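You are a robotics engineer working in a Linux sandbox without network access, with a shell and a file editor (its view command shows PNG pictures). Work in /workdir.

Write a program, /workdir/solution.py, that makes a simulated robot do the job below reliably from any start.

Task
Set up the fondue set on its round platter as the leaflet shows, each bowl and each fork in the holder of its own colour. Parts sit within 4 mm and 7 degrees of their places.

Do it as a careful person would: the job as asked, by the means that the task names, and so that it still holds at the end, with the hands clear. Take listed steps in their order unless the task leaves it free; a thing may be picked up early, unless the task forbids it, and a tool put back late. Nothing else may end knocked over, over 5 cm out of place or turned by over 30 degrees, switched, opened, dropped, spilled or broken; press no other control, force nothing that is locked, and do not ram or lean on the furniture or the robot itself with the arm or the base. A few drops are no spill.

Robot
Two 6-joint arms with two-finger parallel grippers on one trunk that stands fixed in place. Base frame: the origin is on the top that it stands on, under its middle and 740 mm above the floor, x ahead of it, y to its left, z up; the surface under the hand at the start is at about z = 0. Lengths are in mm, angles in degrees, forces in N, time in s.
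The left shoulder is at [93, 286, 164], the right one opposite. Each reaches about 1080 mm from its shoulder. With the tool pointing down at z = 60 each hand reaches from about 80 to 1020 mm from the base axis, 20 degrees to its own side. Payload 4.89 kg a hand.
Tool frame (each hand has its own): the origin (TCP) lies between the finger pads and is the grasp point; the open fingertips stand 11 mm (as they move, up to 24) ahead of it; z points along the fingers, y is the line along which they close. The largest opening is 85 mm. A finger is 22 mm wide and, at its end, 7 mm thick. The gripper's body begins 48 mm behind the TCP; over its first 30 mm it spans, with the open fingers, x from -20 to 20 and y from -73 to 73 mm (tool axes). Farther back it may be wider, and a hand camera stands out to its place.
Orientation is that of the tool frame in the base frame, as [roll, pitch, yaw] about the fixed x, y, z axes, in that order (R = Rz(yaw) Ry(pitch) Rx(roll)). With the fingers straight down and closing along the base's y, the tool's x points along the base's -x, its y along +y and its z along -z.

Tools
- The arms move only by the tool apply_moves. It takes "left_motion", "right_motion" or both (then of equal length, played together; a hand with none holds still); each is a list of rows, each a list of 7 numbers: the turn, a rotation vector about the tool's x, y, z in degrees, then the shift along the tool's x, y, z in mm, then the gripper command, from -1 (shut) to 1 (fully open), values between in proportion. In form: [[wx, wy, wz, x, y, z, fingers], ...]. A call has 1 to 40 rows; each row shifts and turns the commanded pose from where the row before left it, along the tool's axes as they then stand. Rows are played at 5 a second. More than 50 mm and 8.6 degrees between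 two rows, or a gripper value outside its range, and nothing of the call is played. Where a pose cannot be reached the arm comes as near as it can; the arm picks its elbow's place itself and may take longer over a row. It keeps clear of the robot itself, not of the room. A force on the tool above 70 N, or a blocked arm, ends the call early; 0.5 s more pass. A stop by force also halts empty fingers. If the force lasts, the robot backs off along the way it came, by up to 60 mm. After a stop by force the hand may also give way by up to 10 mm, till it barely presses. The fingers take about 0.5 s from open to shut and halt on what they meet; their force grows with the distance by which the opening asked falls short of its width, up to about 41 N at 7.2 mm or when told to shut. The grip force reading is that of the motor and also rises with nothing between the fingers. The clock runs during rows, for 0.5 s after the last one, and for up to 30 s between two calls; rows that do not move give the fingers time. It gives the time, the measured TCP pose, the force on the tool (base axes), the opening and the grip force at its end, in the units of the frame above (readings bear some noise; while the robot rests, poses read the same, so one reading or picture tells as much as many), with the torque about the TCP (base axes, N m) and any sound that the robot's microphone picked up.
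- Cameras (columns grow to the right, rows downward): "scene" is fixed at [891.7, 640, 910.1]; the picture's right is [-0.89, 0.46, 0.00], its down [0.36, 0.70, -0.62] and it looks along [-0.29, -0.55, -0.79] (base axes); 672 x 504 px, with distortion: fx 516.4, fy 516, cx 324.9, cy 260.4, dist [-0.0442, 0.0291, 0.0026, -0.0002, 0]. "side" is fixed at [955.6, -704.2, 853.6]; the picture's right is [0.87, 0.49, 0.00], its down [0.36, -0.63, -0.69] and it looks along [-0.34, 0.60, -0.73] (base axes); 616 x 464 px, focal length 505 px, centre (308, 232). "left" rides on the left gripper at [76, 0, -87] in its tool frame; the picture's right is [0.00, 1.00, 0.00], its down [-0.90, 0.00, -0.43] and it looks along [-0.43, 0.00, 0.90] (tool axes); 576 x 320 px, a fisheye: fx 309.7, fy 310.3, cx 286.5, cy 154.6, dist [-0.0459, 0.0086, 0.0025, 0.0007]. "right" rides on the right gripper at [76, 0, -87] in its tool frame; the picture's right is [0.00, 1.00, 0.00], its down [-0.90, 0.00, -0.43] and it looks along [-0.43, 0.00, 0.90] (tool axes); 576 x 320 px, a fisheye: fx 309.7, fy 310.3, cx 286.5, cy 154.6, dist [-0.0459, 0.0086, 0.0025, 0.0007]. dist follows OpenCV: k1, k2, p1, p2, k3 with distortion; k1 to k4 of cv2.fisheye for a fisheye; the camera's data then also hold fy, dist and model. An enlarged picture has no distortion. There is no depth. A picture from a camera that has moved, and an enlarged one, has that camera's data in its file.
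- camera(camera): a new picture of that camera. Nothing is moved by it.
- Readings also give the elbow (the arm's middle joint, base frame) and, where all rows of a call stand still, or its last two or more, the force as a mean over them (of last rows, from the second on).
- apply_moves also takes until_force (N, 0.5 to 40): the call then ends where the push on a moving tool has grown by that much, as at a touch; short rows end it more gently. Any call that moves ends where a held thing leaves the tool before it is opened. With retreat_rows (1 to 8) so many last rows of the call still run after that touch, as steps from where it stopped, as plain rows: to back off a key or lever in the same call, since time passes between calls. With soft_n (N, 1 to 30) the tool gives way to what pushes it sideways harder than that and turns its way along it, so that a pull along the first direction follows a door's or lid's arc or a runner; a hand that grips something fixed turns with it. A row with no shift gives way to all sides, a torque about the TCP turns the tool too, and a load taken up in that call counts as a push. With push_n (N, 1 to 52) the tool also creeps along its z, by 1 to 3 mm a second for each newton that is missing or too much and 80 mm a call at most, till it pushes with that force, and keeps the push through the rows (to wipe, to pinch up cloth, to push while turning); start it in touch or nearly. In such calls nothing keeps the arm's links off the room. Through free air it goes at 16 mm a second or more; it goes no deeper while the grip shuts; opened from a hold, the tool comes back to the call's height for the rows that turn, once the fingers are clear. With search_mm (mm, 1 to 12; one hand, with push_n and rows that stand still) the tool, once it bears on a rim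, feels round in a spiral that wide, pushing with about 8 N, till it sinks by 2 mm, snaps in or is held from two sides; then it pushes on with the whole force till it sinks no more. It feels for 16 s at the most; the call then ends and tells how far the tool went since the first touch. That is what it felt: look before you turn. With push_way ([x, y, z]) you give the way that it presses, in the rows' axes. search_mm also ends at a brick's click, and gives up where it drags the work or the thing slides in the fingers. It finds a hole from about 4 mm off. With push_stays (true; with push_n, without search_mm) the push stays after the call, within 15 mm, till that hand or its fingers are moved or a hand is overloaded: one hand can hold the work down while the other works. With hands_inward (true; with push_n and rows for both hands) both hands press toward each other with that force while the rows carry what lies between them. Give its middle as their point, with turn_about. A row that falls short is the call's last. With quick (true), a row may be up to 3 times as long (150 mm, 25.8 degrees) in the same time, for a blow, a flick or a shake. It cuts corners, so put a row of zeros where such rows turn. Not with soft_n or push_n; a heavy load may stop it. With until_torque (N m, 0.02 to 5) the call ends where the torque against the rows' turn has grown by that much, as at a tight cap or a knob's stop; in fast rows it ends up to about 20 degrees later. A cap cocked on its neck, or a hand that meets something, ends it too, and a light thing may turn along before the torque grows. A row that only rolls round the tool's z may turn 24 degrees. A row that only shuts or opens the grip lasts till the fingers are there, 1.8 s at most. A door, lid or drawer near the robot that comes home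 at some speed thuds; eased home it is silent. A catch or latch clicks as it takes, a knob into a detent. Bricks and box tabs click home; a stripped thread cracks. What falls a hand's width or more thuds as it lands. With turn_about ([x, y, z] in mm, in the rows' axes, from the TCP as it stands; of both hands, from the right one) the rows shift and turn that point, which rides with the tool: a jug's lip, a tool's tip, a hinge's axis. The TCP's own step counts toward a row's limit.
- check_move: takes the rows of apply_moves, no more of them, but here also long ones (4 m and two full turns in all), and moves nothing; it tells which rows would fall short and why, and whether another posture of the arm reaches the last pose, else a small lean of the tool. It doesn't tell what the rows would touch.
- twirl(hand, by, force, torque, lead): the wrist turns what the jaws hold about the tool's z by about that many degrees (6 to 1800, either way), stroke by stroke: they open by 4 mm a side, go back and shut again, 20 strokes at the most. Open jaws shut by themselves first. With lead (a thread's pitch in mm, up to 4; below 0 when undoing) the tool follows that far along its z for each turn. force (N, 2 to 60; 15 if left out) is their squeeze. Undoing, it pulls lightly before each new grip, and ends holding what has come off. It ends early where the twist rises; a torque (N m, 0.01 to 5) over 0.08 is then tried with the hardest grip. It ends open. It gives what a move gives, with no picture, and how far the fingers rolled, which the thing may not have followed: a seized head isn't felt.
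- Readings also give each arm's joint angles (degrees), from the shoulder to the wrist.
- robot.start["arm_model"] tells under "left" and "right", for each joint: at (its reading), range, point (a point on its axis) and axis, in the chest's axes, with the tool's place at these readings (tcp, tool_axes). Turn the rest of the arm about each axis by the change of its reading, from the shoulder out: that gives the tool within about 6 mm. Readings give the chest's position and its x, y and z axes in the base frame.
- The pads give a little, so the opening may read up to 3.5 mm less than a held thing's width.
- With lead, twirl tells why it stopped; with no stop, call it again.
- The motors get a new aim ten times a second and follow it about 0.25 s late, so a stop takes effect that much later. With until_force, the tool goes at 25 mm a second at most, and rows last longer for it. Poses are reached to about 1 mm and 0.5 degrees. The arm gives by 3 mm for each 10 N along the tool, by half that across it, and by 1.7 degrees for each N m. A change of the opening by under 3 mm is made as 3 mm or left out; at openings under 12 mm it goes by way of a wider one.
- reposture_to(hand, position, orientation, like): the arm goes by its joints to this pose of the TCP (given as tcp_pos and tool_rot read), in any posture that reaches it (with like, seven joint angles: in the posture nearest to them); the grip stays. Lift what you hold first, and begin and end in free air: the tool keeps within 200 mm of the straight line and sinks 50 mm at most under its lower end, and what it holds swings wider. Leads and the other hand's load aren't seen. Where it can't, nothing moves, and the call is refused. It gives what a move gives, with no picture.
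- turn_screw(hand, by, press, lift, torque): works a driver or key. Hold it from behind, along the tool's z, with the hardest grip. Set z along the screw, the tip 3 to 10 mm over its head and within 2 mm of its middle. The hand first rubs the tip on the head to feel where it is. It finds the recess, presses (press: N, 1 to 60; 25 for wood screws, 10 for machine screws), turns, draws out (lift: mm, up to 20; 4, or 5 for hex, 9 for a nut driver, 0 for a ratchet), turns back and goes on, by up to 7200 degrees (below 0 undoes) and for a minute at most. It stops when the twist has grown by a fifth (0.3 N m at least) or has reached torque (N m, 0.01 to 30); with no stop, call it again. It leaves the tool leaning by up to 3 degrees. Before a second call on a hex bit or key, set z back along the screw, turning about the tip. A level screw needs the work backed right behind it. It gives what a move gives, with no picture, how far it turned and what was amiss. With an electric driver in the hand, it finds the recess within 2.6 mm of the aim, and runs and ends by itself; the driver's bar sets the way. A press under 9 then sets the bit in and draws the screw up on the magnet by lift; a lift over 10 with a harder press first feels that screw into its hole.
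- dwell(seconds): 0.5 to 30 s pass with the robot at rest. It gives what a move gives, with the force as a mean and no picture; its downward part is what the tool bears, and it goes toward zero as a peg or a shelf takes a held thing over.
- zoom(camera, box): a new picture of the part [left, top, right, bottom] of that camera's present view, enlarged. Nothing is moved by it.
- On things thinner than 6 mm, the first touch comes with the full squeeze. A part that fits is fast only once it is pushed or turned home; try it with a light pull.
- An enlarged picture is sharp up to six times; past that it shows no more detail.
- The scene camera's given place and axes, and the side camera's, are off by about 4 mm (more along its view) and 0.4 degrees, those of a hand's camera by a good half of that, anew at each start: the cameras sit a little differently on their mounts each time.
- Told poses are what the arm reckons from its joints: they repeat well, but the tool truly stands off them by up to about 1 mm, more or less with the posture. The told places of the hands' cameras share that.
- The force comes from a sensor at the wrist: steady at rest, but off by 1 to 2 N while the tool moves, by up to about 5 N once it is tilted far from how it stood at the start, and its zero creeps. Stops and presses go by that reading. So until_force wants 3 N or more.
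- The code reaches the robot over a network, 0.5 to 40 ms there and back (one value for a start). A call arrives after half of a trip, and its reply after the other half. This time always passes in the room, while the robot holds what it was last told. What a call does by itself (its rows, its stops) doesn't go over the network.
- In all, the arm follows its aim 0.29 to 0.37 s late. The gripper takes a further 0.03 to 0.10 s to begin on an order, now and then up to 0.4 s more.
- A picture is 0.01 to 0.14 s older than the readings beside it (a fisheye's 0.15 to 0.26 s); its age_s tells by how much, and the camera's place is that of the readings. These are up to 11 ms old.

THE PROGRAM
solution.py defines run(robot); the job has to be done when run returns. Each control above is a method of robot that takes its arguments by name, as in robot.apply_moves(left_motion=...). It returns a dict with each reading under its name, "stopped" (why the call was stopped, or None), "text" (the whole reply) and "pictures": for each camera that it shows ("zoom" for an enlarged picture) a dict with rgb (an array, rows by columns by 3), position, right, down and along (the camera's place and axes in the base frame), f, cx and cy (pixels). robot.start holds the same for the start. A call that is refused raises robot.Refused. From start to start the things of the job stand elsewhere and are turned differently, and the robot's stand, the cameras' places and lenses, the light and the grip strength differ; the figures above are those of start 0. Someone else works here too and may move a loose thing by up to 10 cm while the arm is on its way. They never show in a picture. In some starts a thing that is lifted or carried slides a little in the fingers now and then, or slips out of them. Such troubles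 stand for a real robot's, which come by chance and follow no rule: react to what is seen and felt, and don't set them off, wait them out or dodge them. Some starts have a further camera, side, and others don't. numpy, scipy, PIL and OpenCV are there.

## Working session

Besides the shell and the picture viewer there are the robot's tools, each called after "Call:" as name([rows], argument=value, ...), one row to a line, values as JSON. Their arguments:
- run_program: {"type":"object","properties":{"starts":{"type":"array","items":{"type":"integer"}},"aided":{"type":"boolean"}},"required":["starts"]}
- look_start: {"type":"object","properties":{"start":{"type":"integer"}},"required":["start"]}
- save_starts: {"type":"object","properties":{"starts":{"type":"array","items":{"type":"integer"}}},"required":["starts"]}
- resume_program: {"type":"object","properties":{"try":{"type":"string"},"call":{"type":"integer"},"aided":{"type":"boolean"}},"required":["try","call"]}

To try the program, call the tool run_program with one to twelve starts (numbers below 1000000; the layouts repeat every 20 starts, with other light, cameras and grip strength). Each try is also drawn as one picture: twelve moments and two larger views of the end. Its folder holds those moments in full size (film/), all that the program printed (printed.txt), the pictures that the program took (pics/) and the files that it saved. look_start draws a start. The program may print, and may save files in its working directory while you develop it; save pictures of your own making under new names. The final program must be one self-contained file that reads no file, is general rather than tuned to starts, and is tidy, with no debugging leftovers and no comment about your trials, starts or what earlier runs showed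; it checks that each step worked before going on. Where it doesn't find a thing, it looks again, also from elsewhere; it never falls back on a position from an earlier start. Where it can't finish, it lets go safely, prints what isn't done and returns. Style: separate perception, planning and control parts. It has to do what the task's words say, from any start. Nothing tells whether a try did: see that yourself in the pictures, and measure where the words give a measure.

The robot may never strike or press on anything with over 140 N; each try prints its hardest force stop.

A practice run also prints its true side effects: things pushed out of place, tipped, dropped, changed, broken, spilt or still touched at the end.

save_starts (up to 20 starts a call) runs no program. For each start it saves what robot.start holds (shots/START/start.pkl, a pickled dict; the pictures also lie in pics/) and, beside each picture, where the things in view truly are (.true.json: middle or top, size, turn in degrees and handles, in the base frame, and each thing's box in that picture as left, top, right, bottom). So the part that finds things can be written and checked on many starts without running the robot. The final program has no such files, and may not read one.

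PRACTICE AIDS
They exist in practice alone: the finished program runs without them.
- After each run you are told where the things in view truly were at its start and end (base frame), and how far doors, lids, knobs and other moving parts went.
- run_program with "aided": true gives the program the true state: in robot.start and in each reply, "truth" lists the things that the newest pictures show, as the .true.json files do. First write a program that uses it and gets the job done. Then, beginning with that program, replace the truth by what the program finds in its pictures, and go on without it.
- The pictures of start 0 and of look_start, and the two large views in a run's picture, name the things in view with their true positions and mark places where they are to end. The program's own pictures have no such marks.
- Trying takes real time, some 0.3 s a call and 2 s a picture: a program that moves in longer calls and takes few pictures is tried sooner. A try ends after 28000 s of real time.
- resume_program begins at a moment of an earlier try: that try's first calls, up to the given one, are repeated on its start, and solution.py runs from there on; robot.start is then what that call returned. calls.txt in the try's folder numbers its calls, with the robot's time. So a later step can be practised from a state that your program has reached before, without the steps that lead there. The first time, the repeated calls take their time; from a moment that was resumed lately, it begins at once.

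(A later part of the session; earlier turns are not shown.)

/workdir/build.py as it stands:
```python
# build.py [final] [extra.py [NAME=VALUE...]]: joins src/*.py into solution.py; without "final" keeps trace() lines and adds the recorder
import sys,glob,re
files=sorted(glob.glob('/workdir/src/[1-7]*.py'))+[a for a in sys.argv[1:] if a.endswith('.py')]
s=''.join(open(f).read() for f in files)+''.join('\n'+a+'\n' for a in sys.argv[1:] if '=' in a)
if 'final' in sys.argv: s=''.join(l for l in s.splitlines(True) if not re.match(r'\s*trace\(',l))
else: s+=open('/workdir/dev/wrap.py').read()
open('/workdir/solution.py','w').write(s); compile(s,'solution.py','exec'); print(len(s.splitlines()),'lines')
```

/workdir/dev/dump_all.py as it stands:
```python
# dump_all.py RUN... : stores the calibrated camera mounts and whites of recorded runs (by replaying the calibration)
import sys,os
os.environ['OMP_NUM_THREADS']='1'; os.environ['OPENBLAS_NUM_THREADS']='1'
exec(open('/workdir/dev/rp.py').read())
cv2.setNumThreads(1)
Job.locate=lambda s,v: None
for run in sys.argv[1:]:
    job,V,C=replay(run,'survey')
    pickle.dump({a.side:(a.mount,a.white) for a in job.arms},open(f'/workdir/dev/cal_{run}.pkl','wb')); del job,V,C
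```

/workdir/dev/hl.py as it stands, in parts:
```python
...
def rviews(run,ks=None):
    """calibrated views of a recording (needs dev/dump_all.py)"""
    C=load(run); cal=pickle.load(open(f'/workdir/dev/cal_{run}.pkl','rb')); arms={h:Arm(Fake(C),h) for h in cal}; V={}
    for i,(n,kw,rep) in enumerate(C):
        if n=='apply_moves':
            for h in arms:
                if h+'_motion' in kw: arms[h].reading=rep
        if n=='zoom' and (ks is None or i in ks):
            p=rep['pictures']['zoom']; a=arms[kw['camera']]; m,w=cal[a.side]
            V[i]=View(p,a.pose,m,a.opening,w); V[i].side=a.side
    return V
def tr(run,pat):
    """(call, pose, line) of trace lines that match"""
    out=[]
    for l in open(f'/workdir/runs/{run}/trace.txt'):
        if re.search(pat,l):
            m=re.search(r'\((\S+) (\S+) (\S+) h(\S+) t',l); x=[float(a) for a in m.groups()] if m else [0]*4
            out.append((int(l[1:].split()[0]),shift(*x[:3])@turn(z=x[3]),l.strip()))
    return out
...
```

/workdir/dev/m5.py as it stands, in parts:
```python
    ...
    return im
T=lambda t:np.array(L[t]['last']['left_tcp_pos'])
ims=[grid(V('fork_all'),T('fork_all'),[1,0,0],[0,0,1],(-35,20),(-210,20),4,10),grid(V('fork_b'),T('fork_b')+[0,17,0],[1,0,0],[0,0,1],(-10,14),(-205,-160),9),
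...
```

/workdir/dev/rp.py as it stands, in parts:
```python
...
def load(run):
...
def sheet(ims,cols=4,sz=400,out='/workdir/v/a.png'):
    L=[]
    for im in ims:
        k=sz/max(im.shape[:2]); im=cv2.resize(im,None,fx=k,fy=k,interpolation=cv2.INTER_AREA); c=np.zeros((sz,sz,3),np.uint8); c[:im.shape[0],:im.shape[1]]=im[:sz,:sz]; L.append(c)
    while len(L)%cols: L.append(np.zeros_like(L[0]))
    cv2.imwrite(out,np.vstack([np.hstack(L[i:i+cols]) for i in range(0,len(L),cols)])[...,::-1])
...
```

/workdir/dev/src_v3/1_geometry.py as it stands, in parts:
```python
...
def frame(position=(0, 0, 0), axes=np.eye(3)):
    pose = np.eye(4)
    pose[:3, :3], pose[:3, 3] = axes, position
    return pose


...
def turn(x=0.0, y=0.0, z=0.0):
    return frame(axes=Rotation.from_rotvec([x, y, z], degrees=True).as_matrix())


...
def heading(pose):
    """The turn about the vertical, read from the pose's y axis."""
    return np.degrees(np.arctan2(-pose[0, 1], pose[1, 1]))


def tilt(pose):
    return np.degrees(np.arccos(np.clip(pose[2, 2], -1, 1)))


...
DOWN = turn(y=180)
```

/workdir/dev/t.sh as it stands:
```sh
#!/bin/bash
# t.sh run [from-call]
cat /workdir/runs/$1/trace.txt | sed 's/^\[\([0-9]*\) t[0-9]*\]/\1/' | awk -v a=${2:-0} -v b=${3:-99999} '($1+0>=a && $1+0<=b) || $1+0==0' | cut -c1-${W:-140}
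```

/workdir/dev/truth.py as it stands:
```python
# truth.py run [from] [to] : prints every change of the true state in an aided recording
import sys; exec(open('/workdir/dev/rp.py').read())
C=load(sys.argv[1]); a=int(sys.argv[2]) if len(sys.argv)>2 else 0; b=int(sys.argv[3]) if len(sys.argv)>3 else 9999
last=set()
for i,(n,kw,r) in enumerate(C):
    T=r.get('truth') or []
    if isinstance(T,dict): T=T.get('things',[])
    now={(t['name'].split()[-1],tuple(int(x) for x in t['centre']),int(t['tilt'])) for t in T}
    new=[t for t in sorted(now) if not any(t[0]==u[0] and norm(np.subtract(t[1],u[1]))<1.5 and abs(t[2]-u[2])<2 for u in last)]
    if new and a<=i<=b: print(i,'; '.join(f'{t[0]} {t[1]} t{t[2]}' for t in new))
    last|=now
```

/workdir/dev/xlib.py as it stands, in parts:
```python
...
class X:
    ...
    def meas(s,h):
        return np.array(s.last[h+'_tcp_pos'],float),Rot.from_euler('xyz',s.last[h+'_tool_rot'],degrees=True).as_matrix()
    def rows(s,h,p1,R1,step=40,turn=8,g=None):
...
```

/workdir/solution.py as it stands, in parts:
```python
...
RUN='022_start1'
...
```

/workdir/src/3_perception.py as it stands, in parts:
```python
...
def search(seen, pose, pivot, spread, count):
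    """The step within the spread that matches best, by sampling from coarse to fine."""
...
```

Call:
resume_program(try="022_start1", call=494, aided=true)

```text
start 1: the program ran to its end; ended at 1190 s after 94 calls; force stops 0; side effects: none; picture: runs/024_start1/film.png
truly, at the start (base frame, mm): fondue platter middle [530.0, 5.0, 41.0], turned 90.0 degrees; burner cup middle [423.0, -208.0, 29.0], turned 90.0 degrees; fuel gel tin middle [510.0, -205.0, 23.0], turned 90.0 degrees; burner crown middle [675.0, -410.0, 20.0], turned 90.0 degrees; trivet leg middle [680.0, 292.0, 59.0], turned 90.0 degrees; trivet leg middle [680.0, 338.0, 59.0], turned 90.0 degrees; trivet leg middle [680.0, 384.0, 59.0], turned 90.0 degrees; trivet ring middle [633.0, -255.0, 17.0], turned 90.0 degrees; fondue pan middle [475.0, -365.0, 48.0], turned 135.0 degrees; splash guard middle [465.0, 355.0, 25.0], turned 90.0 degrees; sauce bowl middle [507.0, 214.0, 30.0], turned 90.0 degrees; fondue fork middle [629.0, 442.0, 119.0], turned 90.0 degrees; sauce bowl middle [596.0, 383.0, 30.0], turned -7.0 degrees; fondue fork middle [553.0, 442.0, 119.0], turned 90.0 degrees; sauce bowl middle [680.0, 214.0, 30.0], turned 90.0 degrees; fondue fork middle [705.0, 442.0, 119.0], turned 90.0 degrees
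truly, at the end (base frame, mm): fondue platter middle [530.0, 5.0, 41.0], turned 90.0 degrees; burner cup middle [529.0, 5.0, 39.0], turned 94.0 degrees; burner crown middle [529.0, 4.0, 58.0], turned 140.0 degrees; trivet leg middle [462.0, 5.0, 69.0], turned 106.0 degrees; trivet leg middle [564.0, -54.0, 69.0], turned -11.0 degrees; trivet leg middle [564.0, 64.0, 69.0], turned -96.0 degrees; trivet ring middle [529.0, 5.0, 109.0], turned 90.0 degrees; fondue pan middle [529.0, 2.0, 144.0], turned -91.0 degrees; splash guard middle [530.0, 1.0, 186.0], turned 56.0 degrees; sauce bowl middle [412.0, 6.0, 40.0], turned 89.0 degrees; fondue fork middle [420.0, -74.0, 129.0], turned 35.0 degrees; sauce bowl middle [494.0, -108.0, 40.0], turned 2.0 degrees; fondue fork middle [568.0, -124.0, 129.0], turned 45.0 degrees; sauce bowl middle [626.0, -64.0, 40.0], turned 99.0 degrees; fondue fork middle [664.0, 0.0, 129.0], turned 154.0 degrees; sauce bowl middle [626.0, 74.0, 40.0], turned -22.0 degrees
The fondue set is complete.
calls 94 sim 1190.4 cpu 31
```

```bash
cd /workdir && W=200 sh dev/t.sh 024_start1 30; python3 dev/truth.py 024_start1 38 80; python3 - <<'E'
exec(open('/workdir/dev/hl.py').read())
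C=load('024_start1')
ims=[]
for i,(n,kw,rep) in enumerate(C):
    if n=='zoom' and 40<i<70 and len(ims)<8: ims.append(rep['pictures']['zoom']['rgb'].copy()); cv2.putText(ims[-1],str(i),(3,16),0,.55,(255,255,0),2)
sheet(ims,4,360)
E
```

```text
30 stock (530.6 4.6 0.0 h0.0 t0.0) 0.33
30   spot green fork (570.5 47.7 54.2 h-33.6 t102.9) 0.37 1.0 (284.6 543.5 7.5 h-0.0 t0.0) 0.22 0.87
30   spot purple fork (676.1 440.7 8.0 h0.0 t0.0) 0.43 0.99
30   spot blue fork (600.4 441.0 7.1 h0.0 t0.0) 0.44 0.99
30   there? red fork 0.36 4
30   there? yellow fork 0.37 3
30   there? guard 0.35 6
30   there? purple bowl 0.46 5
30   there? blue bowl 0.5 4
30   there? green bowl 0.45 4
30   there? yellow bowl 0.5 4
30   there? red bowl 0.42 4
30 grip green fork (696.9 -36.3 40.3 h-18.0 t12.9) 52.55
34 inspect green fork (569.6 50.4 47.6 h-34.2 t100.9) [35.8 34.5] 0.99
34 grip green fork (695.4 -35.1 39.0 h-18.5 t10.9) 48.46
36 at grip False [0.  0.3 0.2]
37   confirm (0.6 0.1 -0.4 h0.1 t0.0) 0.29 0.98
40 lifted 12.2
41 presented (536.2 -47.0 218.3 h37.9 t0.1) [520.4 -59.3 369.2]
41 grip green fork (534.6 -44.6 415.1 h-52.1 t10.0) 4.69
45 inspect green fork (529.2 -48.7 218.2 h37.9 t2.4) [42.9 33.7] 0.99
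45 grip green fork (535.5 -45.3 414.9 h-52.1 t9.0) 0.38
47 at grip False [-0.3  0.  -0.6]
48   confirm (-0.7 -0.7 0.3 h-0.0 t0.2) 0.33 0.18
52 seat (654.3 6.0 219.5 h-29.9 t9.9) 0.0
55   held fork [-6.  -0.   1.7] 0.3
55   platter (530.9 3.9 -1.1 h-0.0 t0.0) [39.4 37.5]
58     gap True [ 0.3 -1.1 -0.7]
64   platter (530.5 3.9 -1.5 h0.0 t0.0) [34.9 41.4]
64   verify (0.8 0.6 -0.0 h0.0 t5.3) 0.53 (0.8 1.0 -0.9 h0.0 t5.6) 0.53 0.98
92 stock (530.6 4.5 -1.5 h0.2 t0.0) 0.31
92   there? green fork 0.38 2
92   there? red fork 0.32 2
92   there? yellow fork 0.45 3
92   there? guard 0.33 4
92   there? purple bowl 0.45 3
92   there? blue bowl 0.41 3
92   there? green bowl 0.35 4
92   there? yellow bowl 0.59 3
92   there? red bowl 0.4 4
38 crown (525, 3, 60) t5; cup (528, 4, 41) t5; fork (654, -20, 29) t103
39 crown (527, 4, 60) t4; fork (654, -20, 48) t103
40 crown (529, 4, 58) t0; fork (719, -42, 49) t103
41 fork (535, -48, 327) t2
53 fork (659, 5, 209) t2
56 fork (655, 5, 194) t1
57 fork (657, 5, 134) t1
58 fork (657, 5, 130) t1
59 fork (662, 2, 130) t4
60 fork (664, 0, 129) t6
```

View /workdir/v/a.png

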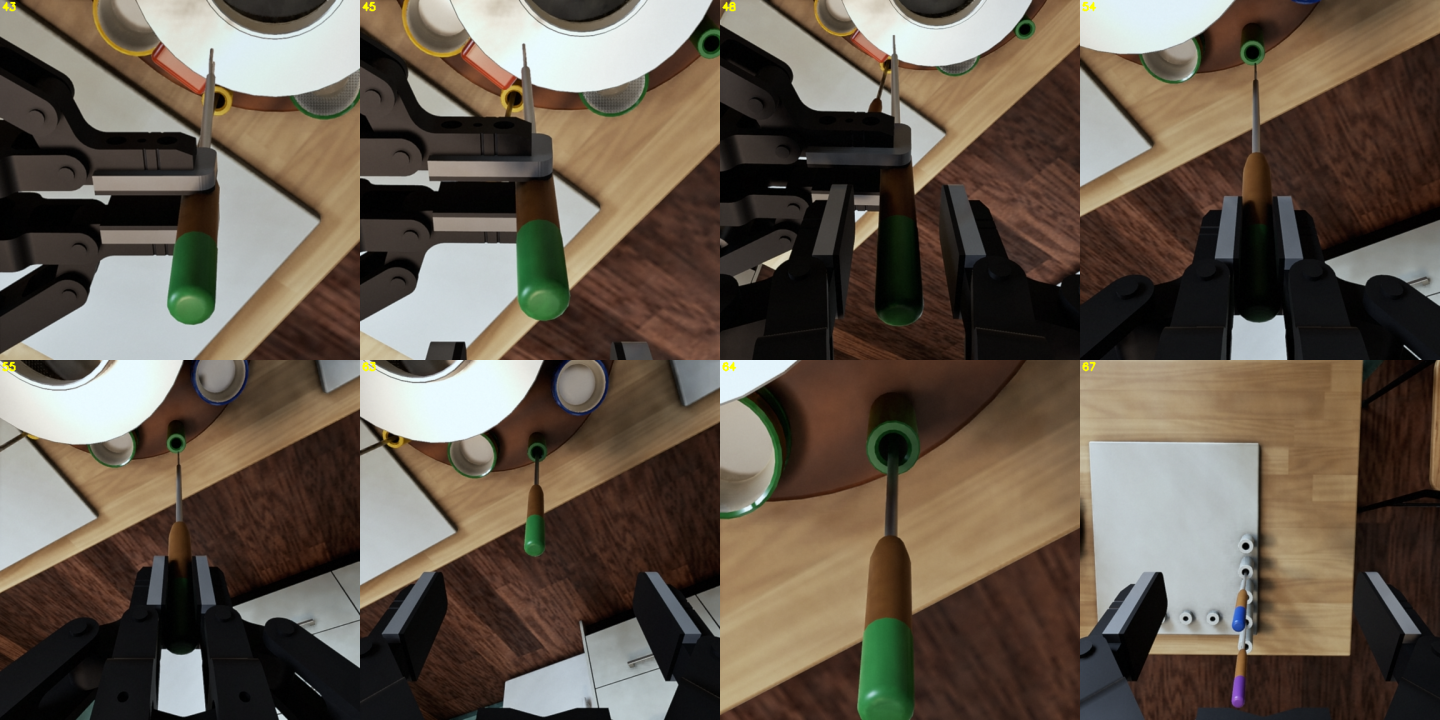

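```bash
cd /workdir && cp -r src dev/src_v4 && python3 build.py && df -h /workdir | tail -1 && du -sh runs
```

```text
1816 lines
/dev/vda        252G  5.4G   76G   7% /
3.2G	runs
```

Call:
run_program(starts=[6,8,10,13,14,15], aided=true)

```text
start 6: the program ran to its end; ended at 974 s after 509 calls; force stops 0; side effects: none; picture: runs/025_start6/film.png
truly, at the start (base frame, mm): fondue platter middle [539.0, 5.0, 41.0], turned 90.0 degrees; burner cup middle [423.0, -208.0, 29.0], turned 90.0 degrees; fuel gel tin middle [499.0, -222.0, 23.0], turned 34.0 degrees; burner crown middle [674.0, -471.0, 14.0], turned -101.0 degrees; trivet leg middle [680.0, 292.0, 59.0], turned 90.0 degrees; trivet leg middle [680.0, 338.0, 59.0], turned 90.0 degrees; trivet leg middle [680.0, 384.0, 59.0], turned 90.0 degrees; trivet ring middle [633.0, -255.0, 17.0], turned 90.0 degrees; fondue pan middle [527.0, -433.0, 48.0], turned -5.0 degrees; splash guard middle [465.0, 355.0, 25.0], turned 90.0 degrees; sauce bowl middle [507.0, 214.0, 30.0], turned 90.0 degrees; fondue fork middle [629.0, 442.0, 119.0], turned 90.0 degrees; sauce bowl middle [615.0, 337.0, 30.0], turned -48.0 degrees; fondue fork middle [553.0, 442.0, 119.0], turned 90.0 degrees; sauce bowl middle [680.0, 214.0, 30.0], turned 90.0 degrees; fondue fork middle [705.0, 442.0, 119.0], turned 90.0 degrees
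truly, at the end (base frame, mm): fondue platter middle [539.0, 5.0, 41.0], turned 90.0 degrees; burner cup middle [539.0, 6.0, 39.0], turned 106.0 degrees; fuel gel tin middle [540.0, 5.0, 37.0], turned 54.0 degrees; burner crown middle [539.0, 6.0, 58.0], turned 8.0 degrees; trivet leg middle [471.0, 5.0, 69.0], turned 105.0 degrees; trivet leg middle [573.0, -53.0, 69.0], turned -15.0 degrees; trivet leg middle [572.0, 65.0, 69.0], turned -75.0 degrees; trivet ring middle [537.0, 5.0, 109.0], turned 90.0 degrees; fondue pan middle [539.0, 6.0, 144.0], turned 89.0 degrees; splash guard middle [539.0, 5.0, 186.0], turned 60.0 degrees; sauce bowl middle [421.0, 5.0, 40.0], turned 90.0 degrees; fondue fork middle [432.0, -65.0, 129.0], turned 46.0 degrees; sauce bowl middle [503.0, -108.0, 40.0], turned -110.0 degrees; fondue fork middle [583.0, -119.0, 129.0], turned 49.0 degrees; sauce bowl middle [634.0, -64.0, 40.0], turned 117.0 degrees; fondue fork middle [674.0, 1.0, 129.0], turned 60.0 degrees
green bowl: the left hand fell short by 287 mm (stopped in row 5 (left hand): the held thing left the tool; the commanded pose is now the measured one)
The fondue set is complete.
calls 509 sim 974.0 cpu 174

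start 8: the program ran to its end; ended at 916 s after 466 calls; force stops 0; side effects: none; picture: runs/025_start8/film.png
truly, at the start (base frame, mm): fondue platter middle [570.0, 2.0, 41.0], turned 89.0 degrees; burner cup middle [423.0, -208.0, 29.0], turned 90.0 degrees; fuel gel tin middle [510.0, -205.0, 23.0], turned 90.0 degrees; burner crown middle [718.0, -459.0, 16.0], turned 120.0 degrees; trivet leg middle [680.0, 292.0, 59.0], turned 90.0 degrees; trivet leg middle [680.0, 338.0, 59.0], turned 90.0 degrees; trivet leg middle [680.0, 384.0, 59.0], turned 90.0 degrees; trivet ring middle [633.0, -255.0, 17.0], turned 90.0 degrees; fondue pan middle [475.0, -365.0, 48.0], turned 135.0 degrees; splash guard middle [465.0, 355.0, 25.0], turned 90.0 degrees; sauce bowl middle [507.0, 214.0, 30.0], turned 90.0 degrees; fondue fork middle [629.0, 442.0, 119.0], turned 90.0 degrees; sauce bowl middle [592.0, 334.0, 30.0], turned -161.0 degrees; fondue fork middle [553.0, 442.0, 119.0], turned 90.0 degrees; sauce bowl middle [680.0, 214.0, 30.0], turned 90.0 degrees; fondue fork middle [705.0, 442.0, 119.0], turned 90.0 degrees
truly, at the end (base frame, mm): fondue platter middle [570.0, 2.0, 41.0], turned 89.0 degrees; burner cup middle [570.0, 2.0, 39.0], turned 104.0 degrees; fuel gel tin middle [570.0, 2.0, 37.0], turned 103.0 degrees; burner crown middle [569.0, 2.0, 58.0], turned -134.0 degrees; trivet leg middle [502.0, 4.0, 69.0], turned 104.0 degrees; trivet leg middle [603.0, -57.0, 69.0], turned -16.0 degrees; trivet leg middle [605.0, 61.0, 69.0], turned -76.0 degrees; trivet ring middle [568.0, 2.0, 109.0], turned 89.0 degrees; fondue pan middle [569.0, 1.0, 144.0], turned -90.0 degrees; splash guard middle [569.0, 2.0, 186.0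], turned 58.0 degrees; sauce bowl middle [453.0, 4.0, 40.0], turned 149.0 degrees; fondue fork middle [463.0, -65.0, 129.0], turned 35.0 degrees; sauce bowl middle [532.0, -110.0, 40.0], turned 77.0 degrees; fondue fork middle [616.0, -124.0, 129.0], turned 46.0 degrees; sauce bowl middle [665.0, -69.0, 40.0], turned 98.0 degrees; fondue fork middle [702.0, -4.0, 129.0], turned 59.0 degrees
The fondue set is complete.
calls 466 sim 915.9 cpu 141

start 10: the program ran to its end; ended at 918 s after 476 calls; force stops 0; side effects: none; picture: runs/025_start10/film.png
truly, at the start (base frame, mm): fondue platter middle [530.0, 5.0, 41.0], turned 90.0 degrees; burner cup middle [420.0, -210.0, 29.0], turned 92.0 degrees; fuel gel tin middle [507.0, -204.0, 23.0], turned 92.0 degrees; burner crown middle [722.0, -437.0, 17.0], turned -85.0 degrees; trivet leg middle [680.0, 292.0, 59.0], turned 90.0 degrees; trivet leg middle [680.0, 338.0, 59.0], turned 90.0 degrees; trivet leg middle [680.0, 384.0, 59.0], turned 90.0 degrees; trivet ring middle [631.0, -250.0, 17.0], turned 92.0 degrees; fondue pan middle [543.0, -425.0, 48.0], turned 2.0 degrees; splash guard middle [465.0, 355.0, 25.0], turned 90.0 degrees; sauce bowl middle [507.0, 214.0, 30.0], turned 90.0 degrees; fondue fork middle [629.0, 442.0, 119.0], turned 90.0 degrees; sauce bowl middle [627.0, 339.0, 30.0], turned 80.0 degrees; fondue fork middle [553.0, 442.0, 119.0], turned 90.0 degrees; sauce bowl middle [680.0, 214.0, 30.0], turned 90.0 degrees; fondue fork middle [705.0, 442.0, 119.0], turned 90.0 degrees
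truly, at the end (base frame, mm): fondue platter middle [530.0, 5.0, 41.0], turned 90.0 degrees; burner cup middle [530.0, 5.0, 39.0], turned 122.0 degrees; fuel gel tin middle [530.0, 4.0, 37.0], turned 105.0 degrees; burner crown middle [531.0, 4.0, 58.0], turned 7.0 degrees; trivet leg middle [462.0, 5.0, 69.0], turned 105.0 degrees; trivet leg middle [564.0, -54.0, 69.0], turned -15.0 degrees; trivet leg middle [564.0, 64.0, 69.0], turned -76.0 degrees; trivet ring middle [528.0, 5.0, 109.0], turned 90.0 degrees; fondue pan middle [530.0, 5.0, 144.0], turned 89.0 degrees; splash guard middle [529.0, 4.0, 186.0], turned 59.0 degrees; sauce bowl middle [412.0, 6.0, 40.0], turned 89.0 degrees; fondue fork middle [422.0, -61.0, 129.0], turned 36.0 degrees; sauce bowl middle [493.0, -108.0, 40.0], turned -13.0 degrees; fondue fork middle [577.0, -121.0, 129.0], turned 46.0 degrees; sauce bowl middle [626.0, -65.0, 40.0], turned 100.0 degrees; fondue fork middle [662.0, 1.0, 129.0], turned 60.0 degrees
The fondue set is complete.
calls 476 sim 917.6 cpu 143

start 13: the program ran to its end; ended at 1017 s after 506 calls; force stops 0; side effects: none; picture: runs/025_start13/film.png
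truly, at the start (base frame, mm): fondue platter middle [530.0, 5.0, 41.0], turned 90.0 degrees; burner cup middle [423.0, -208.0, 29.0], turned 90.0 degrees; fuel gel tin middle [510.0, -205.0, 23.0], turned 90.0 degrees; burner crown middle [669.0, -465.0, 15.0], turned -24.0 degrees; trivet leg middle [680.0, 292.0, 59.0], turned 90.0 degrees; trivet leg middle [680.0, 338.0, 59.0], turned 90.0 degrees; trivet leg middle [680.0, 384.0, 59.0], turned 90.0 degrees; trivet ring middle [633.0, -255.0, 17.0], turned 90.0 degrees; fondue pan middle [475.0, -365.0, 48.0], turned 135.0 degrees; splash guard middle [465.0, 355.0, 25.0], turned 90.0 degrees; sauce bowl middle [507.0, 214.0, 30.0], turned 90.0 degrees; fondue fork middle [629.0, 442.0, 119.0], turned 90.0 degrees; sauce bowl middle [597.0, 340.0, 30.0], turned -127.0 degrees; fondue fork middle [553.0, 442.0, 119.0], turned 90.0 degrees; sauce bowl middle [680.0, 214.0, 30.0], turned 90.0 degrees; fondue fork middle [705.0, 442.0, 119.0], turned 90.0 degrees
truly, at the end (base frame, mm): fondue platter middle [530.0, 5.0, 41.0], turned 90.0 degrees; burner cup middle [530.0, 6.0, 39.0], turned 64.0 degrees; fuel gel tin middle [529.0, 7.0, 37.0], turned 111.0 degrees; burner crown middle [530.0, 7.0, 58.0], turned 117.0 degrees; trivet leg middle [462.0, 5.0, 69.0], turned 105.0 degrees; trivet leg middle [564.0, -54.0, 69.0], turned -15.0 degrees; trivet leg middle [564.0, 64.0, 69.0], turned -75.0 degrees; trivet ring middle [528.0, 5.0, 109.0], turned 90.0 degrees; fondue pan middle [530.0, 5.0, 144.0], turned -90.0 degrees; splash guard middle [529.0, 5.0, 186.0], turned 57.0 degrees; sauce bowl middle [411.0, 4.0, 40.0], turned 91.0 degrees; fondue fork middle [425.0, -63.0, 129.0], turned 36.0 degrees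; sauce bowl middle [494.0, -107.0, 40.0], turned 170.0 degrees; fondue fork middle [576.0, -120.0, 129.0], turned 47.0 degrees; sauce bowl middle [625.0, -65.0, 40.0], turned 100.0 degrees; fondue fork middle [665.0, 0.0, 129.0], turned 61.0 degrees
trivet: the fingers met something on the way down
The fondue set is complete.
calls 506 sim 1016.8 cpu 181

start 14: the program ran to its end; ended at 918 s after 467 calls; force stops 0; side effects: none; picture: runs/025_start14/film.png
truly, at the start (base frame, mm): fondue platter middle [573.0, 8.0, 41.0], turned 88.0 degrees; burner cup middle [423.0, -208.0, 29.0], turned 90.0 degrees; fuel gel tin middle [510.0, -205.0, 23.0], turned 90.0 degrees; burner crown middle [729.0, -386.0, 15.0], turned -104.0 degrees; trivet leg middle [680.0, 292.0, 59.0], turned 90.0 degrees; trivet leg middle [680.0, 338.0, 59.0], turned 90.0 degrees; trivet leg middle [680.0, 384.0, 59.0], turned 90.0 degrees; trivet ring middle [633.0, -255.0, 17.0], turned 90.0 degrees; fondue pan middle [475.0, -365.0, 48.0], turned 135.0 degrees; splash guard middle [465.0, 355.0, 25.0], turned 90.0 degrees; sauce bowl middle [507.0, 214.0, 30.0], turned 90.0 degrees; fondue fork middle [629.0, 442.0, 119.0], turned 90.0 degrees; sauce bowl middle [585.0, 379.0, 30.0], turned 103.0 degrees; fondue fork middle [553.0, 442.0, 119.0], turned 90.0 degrees; sauce bowl middle [680.0, 214.0, 30.0], turned 90.0 degrees; fondue fork middle [705.0, 442.0, 119.0], turned 90.0 degrees
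truly, at the end (base frame, mm): fondue platter middle [573.0, 8.0, 41.0], turned 88.0 degrees; burner cup middle [573.0, 8.0, 39.0], turned 102.0 degrees; fuel gel tin middle [572.0, 8.0, 37.0], turned 106.0 degrees; burner crown middle [574.0, 7.0, 58.0], turned -64.0 degrees; trivet leg middle [504.0, 10.0, 69.0], turned 103.0 degrees; trivet leg middle [604.0, -52.0, 69.0], turned -17.0 degrees; trivet leg middle [609.0, 66.0, 69.0], turned -77.0 degrees; trivet ring middle [570.0, 8.0, 109.0], turned 87.0 degrees; fondue pan middle [572.0, 7.0, 144.0], turned -92.0 degrees; splash guard middle [572.0, 9.0, 186.0], turned 59.0 degrees; sauce bowl middle [455.0, 13.0, 40.0], turned 88.0 degrees; fondue fork middle [462.0, -54.0, 129.0], turned 35.0 degrees; sauce bowl middle [531.0, -103.0, 40.0], turned 128.0 degrees; fondue fork middle [615.0, -120.0, 129.0], turned 46.0 degrees; sauce bowl middle [665.0, -65.0, 40.0], turned 97.0 degrees; fondue fork middle [707.0, -3.0, 129.0], turned 57.0 degrees
The fondue set is complete.
calls 467 sim 918.3 cpu 145

start 15: the program ran to its end; ended at 918 s after 468 calls; force stops 0; side effects: none; picture: runs/025_start15/film.png
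truly, at the start (base frame, mm): fondue platter middle [578.0, 7.0, 41.0], turned 92.0 degrees; burner cup middle [413.0, -200.0, 29.0], turned -175.0 degrees; fuel gel tin middle [510.0, -205.0, 23.0], turned 90.0 degrees; burner crown middle [697.0, -389.0, 20.0], turned 113.0 degrees; trivet leg middle [680.0, 292.0, 59.0], turned 90.0 degrees; trivet leg middle [680.0, 338.0, 59.0], turned 90.0 degrees; trivet leg middle [680.0, 384.0, 59.0], turned 90.0 degrees; trivet ring middle [633.0, -255.0, 17.0], turned 90.0 degrees; fondue pan middle [475.0, -365.0, 48.0], turned 135.0 degrees; splash guard middle [492.0, 336.0, 25.0], turned -90.0 degrees; sauce bowl middle [507.0, 214.0, 30.0], turned 90.0 degrees; fondue fork middle [629.0, 442.0, 119.0], turned 90.0 degrees; sauce bowl middle [616.0, 385.0, 30.0], turned 1.0 degrees; fondue fork middle [553.0, 442.0, 119.0], turned 90.0 degrees; sauce bowl middle [680.0, 214.0, 30.0], turned 90.0 degrees; fondue fork middle [705.0, 442.0, 119.0], turned 90.0 degrees
truly, at the end (base frame, mm): fondue platter middle [578.0, 7.0, 41.0], turned 92.0 degrees; burner cup middle [577.0, 7.0, 39.0], turned -160.0 degrees; fuel gel tin middle [575.0, 6.0, 37.0], turned 109.0 degrees; burner crown middle [576.0, 6.0, 58.0], turned 154.0 degrees; trivet leg middle [510.0, 5.0, 69.0], turned 108.0 degrees; trivet leg middle [613.0, -51.0, 69.0], turned -13.0 degrees; trivet leg middle [610.0, 66.0, 69.0], turned -73.0 degrees; trivet ring middle [576.0, 7.0, 109.0], turned 91.0 degrees; fondue pan middle [578.0, 6.0, 144.0], turned -89.0 degrees; splash guard middle [577.0, 6.0, 186.0], turned -118.0 degrees; sauce bowl middle [460.0, 3.0, 40.0], turned 137.0 degrees; fondue fork middle [474.0, -66.0, 129.0], turned 38.0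 degrees; sauce bowl middle [545.0, -107.0, 40.0], turned 15.0 degrees; fondue fork middle [628.0, -119.0, 129.0], turned 47.0 degrees; sauce bowl middle [675.0, -60.0, 40.0], turned 104.0 degrees; fondue fork middle [713.0, 5.0, 129.0], turned 62.0 degrees
The fondue set is complete.
calls 468 sim 917.7 cpu 145
```

```bash
cd /workdir; cat > dev/endstate.py <<'E'
# endstate.py RUN...: errors of the last true state in aided recordings (platter frame)
import sys; exec(open('/workdir/dev/rp.py').read())
for run in sys.argv[1:]:
    f=open(f'/workdir/runs/{run}/calls.pkl','rb'); L=[]
    while True:
        try: r=pickle.load(f)[2]
        except Exception: break
        T=r.get('truth') or []; L.append(T.get('things',[]) if isinstance(T,dict) else T)
    T=L[-1]; seen={}
    for T in L[-30:]:
        for t in T: seen[(t['name'].split()[-1],)+tuple(np.round(np.array(t['centre'][:2])/15))]=t
    print(run,' '.join(f"{k[0]}{int(t['tilt'])}" for k,t in seen.items() if t['tilt']>0))
E
python3 dev/endstate.py 025_start6 025_start8 025_start10 025_start13 025_start14 025_start15; for s in 6 8 10 13 14 15; do echo == $s; grep -E "held fork|verify|gap|probed|MISHAP" runs/025_start$s/trace.txt | sed 's/^\[\([0-9]*\) t[0-9]*\]/\1/' | tail -15 | cut -c1-110; done
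```

```text
025_start6 fork3 fork4 fork7
025_start8 fork4 fork7 fork3
025_start10 fork7 fork7 fork3
025_start13 fork4 fork5 fork7
025_start14 fork7 fork7 fork7
025_start15 fork3 fork7 fork7
== 6
385   held fork [-0.6  0.   0.8] 0.44
388     gap True [-0.1 -0.2 -1. ]
394   verify (-0.5 -0.2 0.0 h0.0 t3.7) 0.59 (-0.7 -0.2 0.5 h0.0 t3.7) 0.59 0.84
407   held fork [-0.7 -0.   0.8] 0.43
410     gap True [ 0.1 -0.2 -1.6]
416   verify (-0.8 0.1 -0.0 h0.0 t3.5) 0.51 (-1.0 0.1 -0.5 h0.0 t3.4) 0.52 0.98
428   held fork [-0.3 -0.   0.8] 0.34
431     gap True [-0.3 -0.5 -1. ]
437   verify (-1.7 -0.0 -0.1 h-0.0 t6.5) 0.57 (-2.4 0.0 -2.0 h-0.0 t7.0) 0.56 0.98
449   held fork [1.3 0.  1. ] 0.44
452     gap True [ 0.5 -0.3 -2.3]
458   verify (-1.4 0.5 0.0 h0.0 t3.1) 0.52 (-1.7 0.6 0.4 h0.0 t3.1) 0.53 0.98
470   held fork [0.3 0.  0.4] 0.41
473     gap True [ 0.3 -0.  -1.2]
479   verify (-1.2 -0.4 0.0 h-0.0 t3.4) 0.5 (-1.6 -0.4 0.2 h-0.0 t3.3) 0.5 0.98
== 8
342   held fork [0.3 0.  1. ] 0.55
345     gap True [ 0.1 -0.7 -1.3]
351   verify (-1.7 0.6 -0.1 h0.0 t6.6) 0.64 (-2.9 0.5 -1.7 h0.0 t7.3) 0.65 0.85
364   held fork [-0.3 -0.   1. ] 0.45
367     gap True [-0.3  0.1 -1.6]
373   verify (-1.1 -0.3 -0.1 h0.0 t3.4) 0.49 (5.1 4.2 0.5 h0.2 t13.0) 0.45 0.98
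385   held fork [-0.  -0.  -0.4] 0.41
388     gap True [-0.2 -0.4 -1.3]
394   verify (0.3 -0.5 -0.0 h0.0 t3.3) 0.62 (0.3 -0.5 -0.7 h0.0 t3.4) 0.62 0.98
406   held fork [1.3 0.  0.8] 0.48
409     gap True [ 0.5  0.1 -2.2]
415   verify (-1.4 -0.2 0.1 h-0.0 t3.2) 0.55 (-1.7 -0.2 1.7 h-0.0 t3.3) 0.55 0.98
427   held fork [-0.3 -0.   1.4] 0.43
430     gap True [ 0.  -0.2 -2.7]
436   verify (-1.1 -0.1 0.0 h-0.0 t3.5) 0.53 (-1.4 -0.1 0.7 h-0.0 t3.5) 0.52 0.98
== 10
352   held fork [-0.   0.   0.6] 0.44
355     gap True [-0.1 -0.1 -0.9]
361   verify (-1.7 0.7 -0.1 h-0.0 t6.4) 0.6 (-2.7 0.7 -2.6 h-0.0 t7.1) 0.62 0.91
374   held fork [-1.  -0.   0.8] 0.48
377     gap True [-0.9  0.8 -2.2]
383   verify (1.4 -0.3 -0.1 h0.0 t6.6) 0.44 (2.1 -0.3 -1.5 h0.0 t6.6) 0.46 0.98
395   held fork [ 1.  -0.   1.8] 0.44
398     gap True [ 0.2  0.2 -2.5]
404   verify (0.4 -0.0 -0.0 h-0.0 t3.3) 0.59 (0.4 -0.0 -0.6 h-0.0 t3.4) 0.59 0.98
416   held fork [ 0.7 -0.   0.6] 0.48
419     gap True [ 0.4 -0.1 -1.4]
425   verify (-1.6 -0.4 0.1 h0.0 t3.4) 0.57 (-1.9 -0.4 1.0 h0.0 t3.4) 0.57 0.98
437   held fork [-0.   0.   0.8] 0.42
440     gap True [-0.2  0.4 -0.8]
446   verify (-0.9 -0.2 0.1 h-0.0 t3.6) 0.54 (-1.1 -0.2 1.1 h-0.0 t3.7) 0.54 0.98
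== 13
382   held fork [-0.3  0.   0.6] 0.44
385     gap True [ 0.5  0.1 -1.5]
391   verify (-0.7 1.0 0.0 h-0.0 t4.4) 0.57 (-0.9 1.0 0.3 h-0.0 t4.5) 0.57 0.85
404   held fork [-1.  -0.   0.8] 0.43
407     gap True [ 0.2  0.7 -1.9]
413   verify (-0.3 1.1 -0.0 h0.0 t3.8) 0.46 (4.4 2.1 -0.6 h0.1 t13.4) 0.41 0.98
425   held fork [-0.3  0.   1. ] 0.35
428     gap True [-0.1 -0.6 -1.5]
434   verify (-1.7 -0.1 -0.0 h-0.0 t6.5) 0.54 (-2.5 -0.1 -1.2 h-0.0 t7.0) 0.54 0.98
446   held fork [0.  0.  1.2] 0.41
449     gap True [ 0.2 -0.3 -1.8]
455   verify (1.6 -0.5 -0.0 h0.0 t7.0) 0.5 (1.9 -0.5 -0.0 h0.0 t7.0) 0.52 0.98
467   held fork [-1.9 -0.   0.8] 0.33
470     gap True [ 0.7  0.1 -1.7]
476   verify (1.4 -0.3 -0.0 h-0.0 t7.0) 0.53 (2.2 -0.3 -0.1 h-0.0 t7.2) 0.54 0.98
== 14
343   held fork [ 0.7 -0.  -0.8] 0.5
346     gap True [ 0.1 -0.2 -1.8]
352   verify (-1.4 0.8 -0.1 h0.0 t6.4) 0.6 (-2.2 0.8 -2.3 h0.0 t7.0) 0.62 0.75
365   held fork [-0.7 -0.  -0. ] 0.43
368     gap True [ 0.3  0.5 -2.1]
374   verify (1.2 -0.4 -0.1 h0.0 t6.6) 0.47 (1.9 -0.4 -1.5 h0.0 t6.6) 0.5 0.98
386   held fork [-0.7  0.   1.4] 0.36
389     gap True [ 0.2  0.6 -1.1]
395   verify (-1.4 0.2 -0.0 h-0.0 t6.5) 0.6 (-2.1 0.2 -1.1 h-0.0 t6.9) 0.56 0.98
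407   held fork [0.3 0.  0.4] 0.42
410     gap True [ 0.4  0.3 -0.5]
416   verify (-1.3 0.2 0.1 h-0.0 t3.4) 0.58 (-1.5 0.2 2.0 h-0.0 t3.6) 0.59 0.98
428   held fork [-0.6  0.   1.2] 0.46
431     gap True [ 0.4 -0.4 -0.8]
437   verify (-0.4 0.5 -0.0 h-0.0 t3.6) 0.58 (-0.8 0.5 -0.6 h-0.0 t3.8) 0.58 0.98
== 15
344   held fork [1.3 0.  1.2] 0.44
347     gap True [ 0.3 -0.2 -1.9]
353   verify (-1.7 0.6 -0.1 h-0.0 t6.4) 0.55 (-2.7 0.6 -2.0 h-0.0 t7.0) 0.56 0.74
366   held fork [-1.3 -0.   0.4] 0.4
369     gap True [ 0.1  0.1 -0.8]
375   verify (-1.2 -0.7 -0.0 h0.0 t3.1) 0.46 (4.5 2.8 -0.2 h0.1 t12.8) 0.42 0.98
387   held fork [-1.3 -0.   0.8] 0.32
390     gap True [ 0.   0.7 -1.3]
396   verify (-1.7 0.0 -0.1 h0.0 t6.5) 0.55 (-2.3 0.0 -1.5 h0.0 t6.9) 0.56 0.98
408   held fork [ 0.7  0.  -0.2] 0.47
411     gap True [ 0.2  0.2 -2. ]
417   verify (1.2 0.3 0.0 h0.0 t6.8) 0.51 (2.0 0.3 0.4 h0.0 t7.1) 0.52 0.98
429   held fork [ 0.7  0.  -0.2] 0.41
432     gap True [ 0.4  0.5 -1. ]
438   verify (-0.6 -0.2 0.0 h-0.0 t4.2) 0.48 (-0.6 -0.2 0.2 h-0.0 t4.2) 0.48 0.98
```

View /workdir/runs/025_start6/film.png

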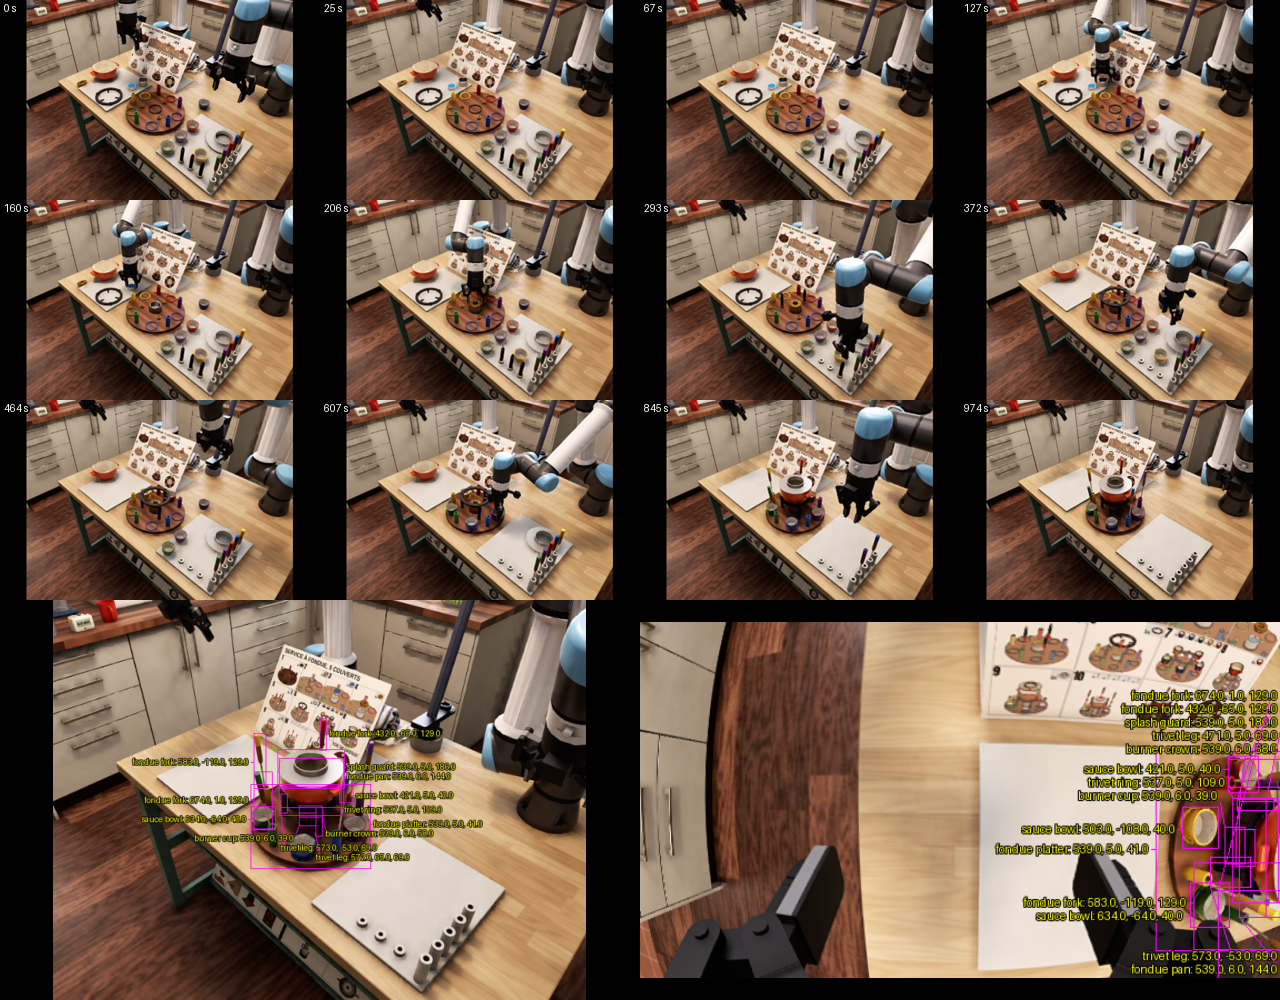

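```bash
cd /workdir && cat > dev/forks.py <<'E'
import sys; exec(open('/workdir/dev/hl.py').read())
def rd(run):
    f=open(f'/workdir/runs/{run}/calls.pkl','rb'); L=[]
    while True:
        try: n,kw,r=pickle.load(f)
        except Exception: break
        r.pop('pictures',None); L.append((n,kw,r))
    return L
rows=[]
for run in sys.argv[1:]:
    C=rd(run); ver=tr(run,'verify'); gaps=tr(run,'gap')
    for n,_,l in tr(run,'held fork'):
        g=[x for x in gaps if x[0]>n][0][0]; v=[x for x in ver if x[0]>n][0]
        if v[0]-g>14: continue
        side='left' if 'left_motion' in C[g][1] else 'right'
        P=lambda i: frame(C[i][2][side+'_tcp_pos'],Rotation.from_euler('xyz',C[i][2][side+'_tool_rot'],degrees=True).as_matrix())
        H=turn(z=heading(P(g)))[:3,:3]
        F=lambda i: H.T@(np.array(C[i][2][side+'_force'])-C[g-1][2][side+'_force'])
        def T(i):
            t=C[i][2].get('truth') or []; t=t['things'] if isinstance(t,dict) else t
            t=[x for x in t if 'fork' in x['name'] and norm(np.subtract(x['centre'][:2],P(g)[:2,3]))<40]
            return '%d/%d'%(t[0]['tilt'],t[0]['centre'][2]) if t else '-'
        t=float(re.search(r' t(\S+)\)',v[2]).group(1))
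        np.set_printoptions(precision=1)
        rows.append((t,f"{run[4:]} {g} t{t} pitch{tilt(P(g)@DOWN):.0f} F {F(g)} {F(g+1)} d {H.T@(P(g+1)-P(g))[:3,3]} truth {T(g)} {T(g+1)} {T(g+2)} {T(g+3)}"))
for t,r in sorted(rows): print(r)
E
python3 dev/forks.py 025_start6 025_start8 025_start10 025_start13 025_start14 025_start15
```

```text
start15 369 t3.1 pitch0 F [-0.  -0.4  0.7] [ 1.5  0.5 -0.3] d [-11.4  -0.2  -0.1] truth 0/130 3/130 3/129 3/129
start6 452 t3.1 pitch0 F [-0.4 -0.   0.4] [ 0.6 -0.3  0.7] d [-12.1   0.6   0.2] truth - - - -
start8 409 t3.2 pitch0 F [ 0.1 -0.   0.9] [ 1.2  0.5 -0.4] d [-12.2  -0.5  -0.1] truth - - - -
start10 398 t3.3 pitch0 F [0.  0.  0.6] [-0.5 -0.4  0. ] d [12.   0.   0.1] truth 0/130 3/130 3/129 3/129
start8 388 t3.3 pitch0 F [-0.5  0.1  0.9] [-1.6  0.5  0. ] d [11.4  0.4 -0.4] truth 0/130 3/130 3/129 3/129
start10 419 t3.4 pitch0 F [-0.3 -0.2  0.5] [ 1.3 -0.1 -0.4] d [-11.9   0.3   0.2] truth - - - -
start14 410 t3.4 pitch0 F [ 0.1 -0.2  0.6] [ 1.2 -0.9 -0.1] d [-11.9  -0.2   0.7] truth - - - -
start6 473 t3.4 pitch0 F [0.  0.4 0.7] [1.3 0.6 0.4] d [-11.7  -0.1   0.6] truth - - - -
start8 367 t3.4 pitch0 F [-0.4  0.3  1.1] [ 1.4  0.6 -0.1] d [-11.7  -0.1   0. ] truth 1/130 3/130 4/129 4/129
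start6 410 t3.5 pitch0 F [-0.2 -0.9  0.6] [ 2.5 -0.6 -0.3] d [-11.9  -0.5  -0.1] truth 1/130 3/130 3/129 3/129
start8 430 t3.5 pitch1 F [0.1 0.6 0. ] [ 1.6  0.3 -1.3] d [-12.    0.1  -0.4] truth - - - -
start10 440 t3.6 pitch0 F [0.3 0.2 0.5] [ 2.4  0.3 -0.5] d [-12.1   0.1   0.3] truth - - - -
start14 431 t3.6 pitch0 F [ 0.1 -0.2  0.7] [-0.6  0.1 -0.1] d [11.6  0.7 -0.1] truth - - - -
start6 388 t3.7 pitch0 F [0.2 0.1 0.5] [-0.3  0.1 -0.3] d [11.7 -0.6 -0.1] truth 1/130 4/129 4/129 4/129
start13 407 t3.8 pitch0 F [-0.6 -0.6  0. ] [ 2.  -1.8  0. ] d [-12.5  -0.3  -0.1] truth 0/130 4/130 4/129 4/129
start15 432 t4.2 pitch0 F [-0.1  0.1  0.9] [ 1.1 -0.5 -0.4] d [-11.7   0.1   0. ] truth - - - -
start13 385 t4.4 pitch0 F [ 0.1 -0.   1. ] [-0.3  0.  -0.1] d [11.2  0.3  0. ] truth 0/130 3/130 5/129 5/129
start10 355 t6.4 pitch0 F [-0.1 -0.1  0.4] [-1.2  0.5 -0.6] d [11.3 -0.2  0.1] truth 0/130 3/130 7/129 7/129
start14 346 t6.4 pitch0 F [0.3 0.3 0.9] [-0.4  0.1 -0.2] d [11.7 -0.2 -0.2] truth 0/130 3/129 7/129 7/129
start15 347 t6.4 pitch0 F [-0.1  0.2  0.5] [-0.1  0.2 -0.7] d [11.4  0.3 -0.2] truth 0/130 3/129 7/129 7/129
start13 428 t6.5 pitch0 F [ 0.  -0.1  1.2] [-0.1  0.2  0.3] d [12.   0.4  0.5] truth 0/130 3/130 7/129 7/129
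start14 389 t6.5 pitch0 F [ 0.2 -0.3  0.4] [ 0.2  0.2 -0.4] d [11.5 -0.8 -0.2] truth 0/130 4/129 7/129 7/129
start15 390 t6.5 pitch0 F [ 0.4 -0.   0.4] [ 0.4 -0.3 -0.7] d [11.1  0.8  0.1] truth 1/130 4/130 7/129 7/129
start6 431 t6.5 pitch0 F [ 0.4 -0.2  0.4] [-0.  -0.4 -0.2] d [11.9  0.6 -0.3] truth 1/130 3/129 7/129 7/129
start10 377 t6.6 pitch1 F [-0.2  0.   0.7] [ 1.3  0.  -0.8] d [-12.7   0.1   0.2] truth 0/130 4/130 7/129 7/129
start14 368 t6.6 pitch0 F [0.1 0.  1.1] [ 1.6 -0.8 -0.5] d [-12.1  -0.1   0.5] truth 0/130 4/130 7/129 7/129
start8 345 t6.6 pitch0 F [-0.1 -0.2  0.8] [-1.1 -0.2 -0.3] d [11.3  0.6  0. ] truth 0/130 4/130 7/129 7/129
start15 411 t6.8 pitch0 F [-0.  -0.1  0.5] [ 1.4 -0.  -0.2] d [-11.7   0.1   0.5] truth - - - -
start13 449 t7.0 pitch0 F [-0.2 -0.   0.4] [ 0.5 -0.  -0.6] d [-11.8   0.1   0.2] truth - - - -
start13 470 t7.0 pitch0 F [-0.2  0.3  0.8] [ 2.1 -0.1 -0.4] d [-12.2   0.1  -0.2] truth - - - -
```

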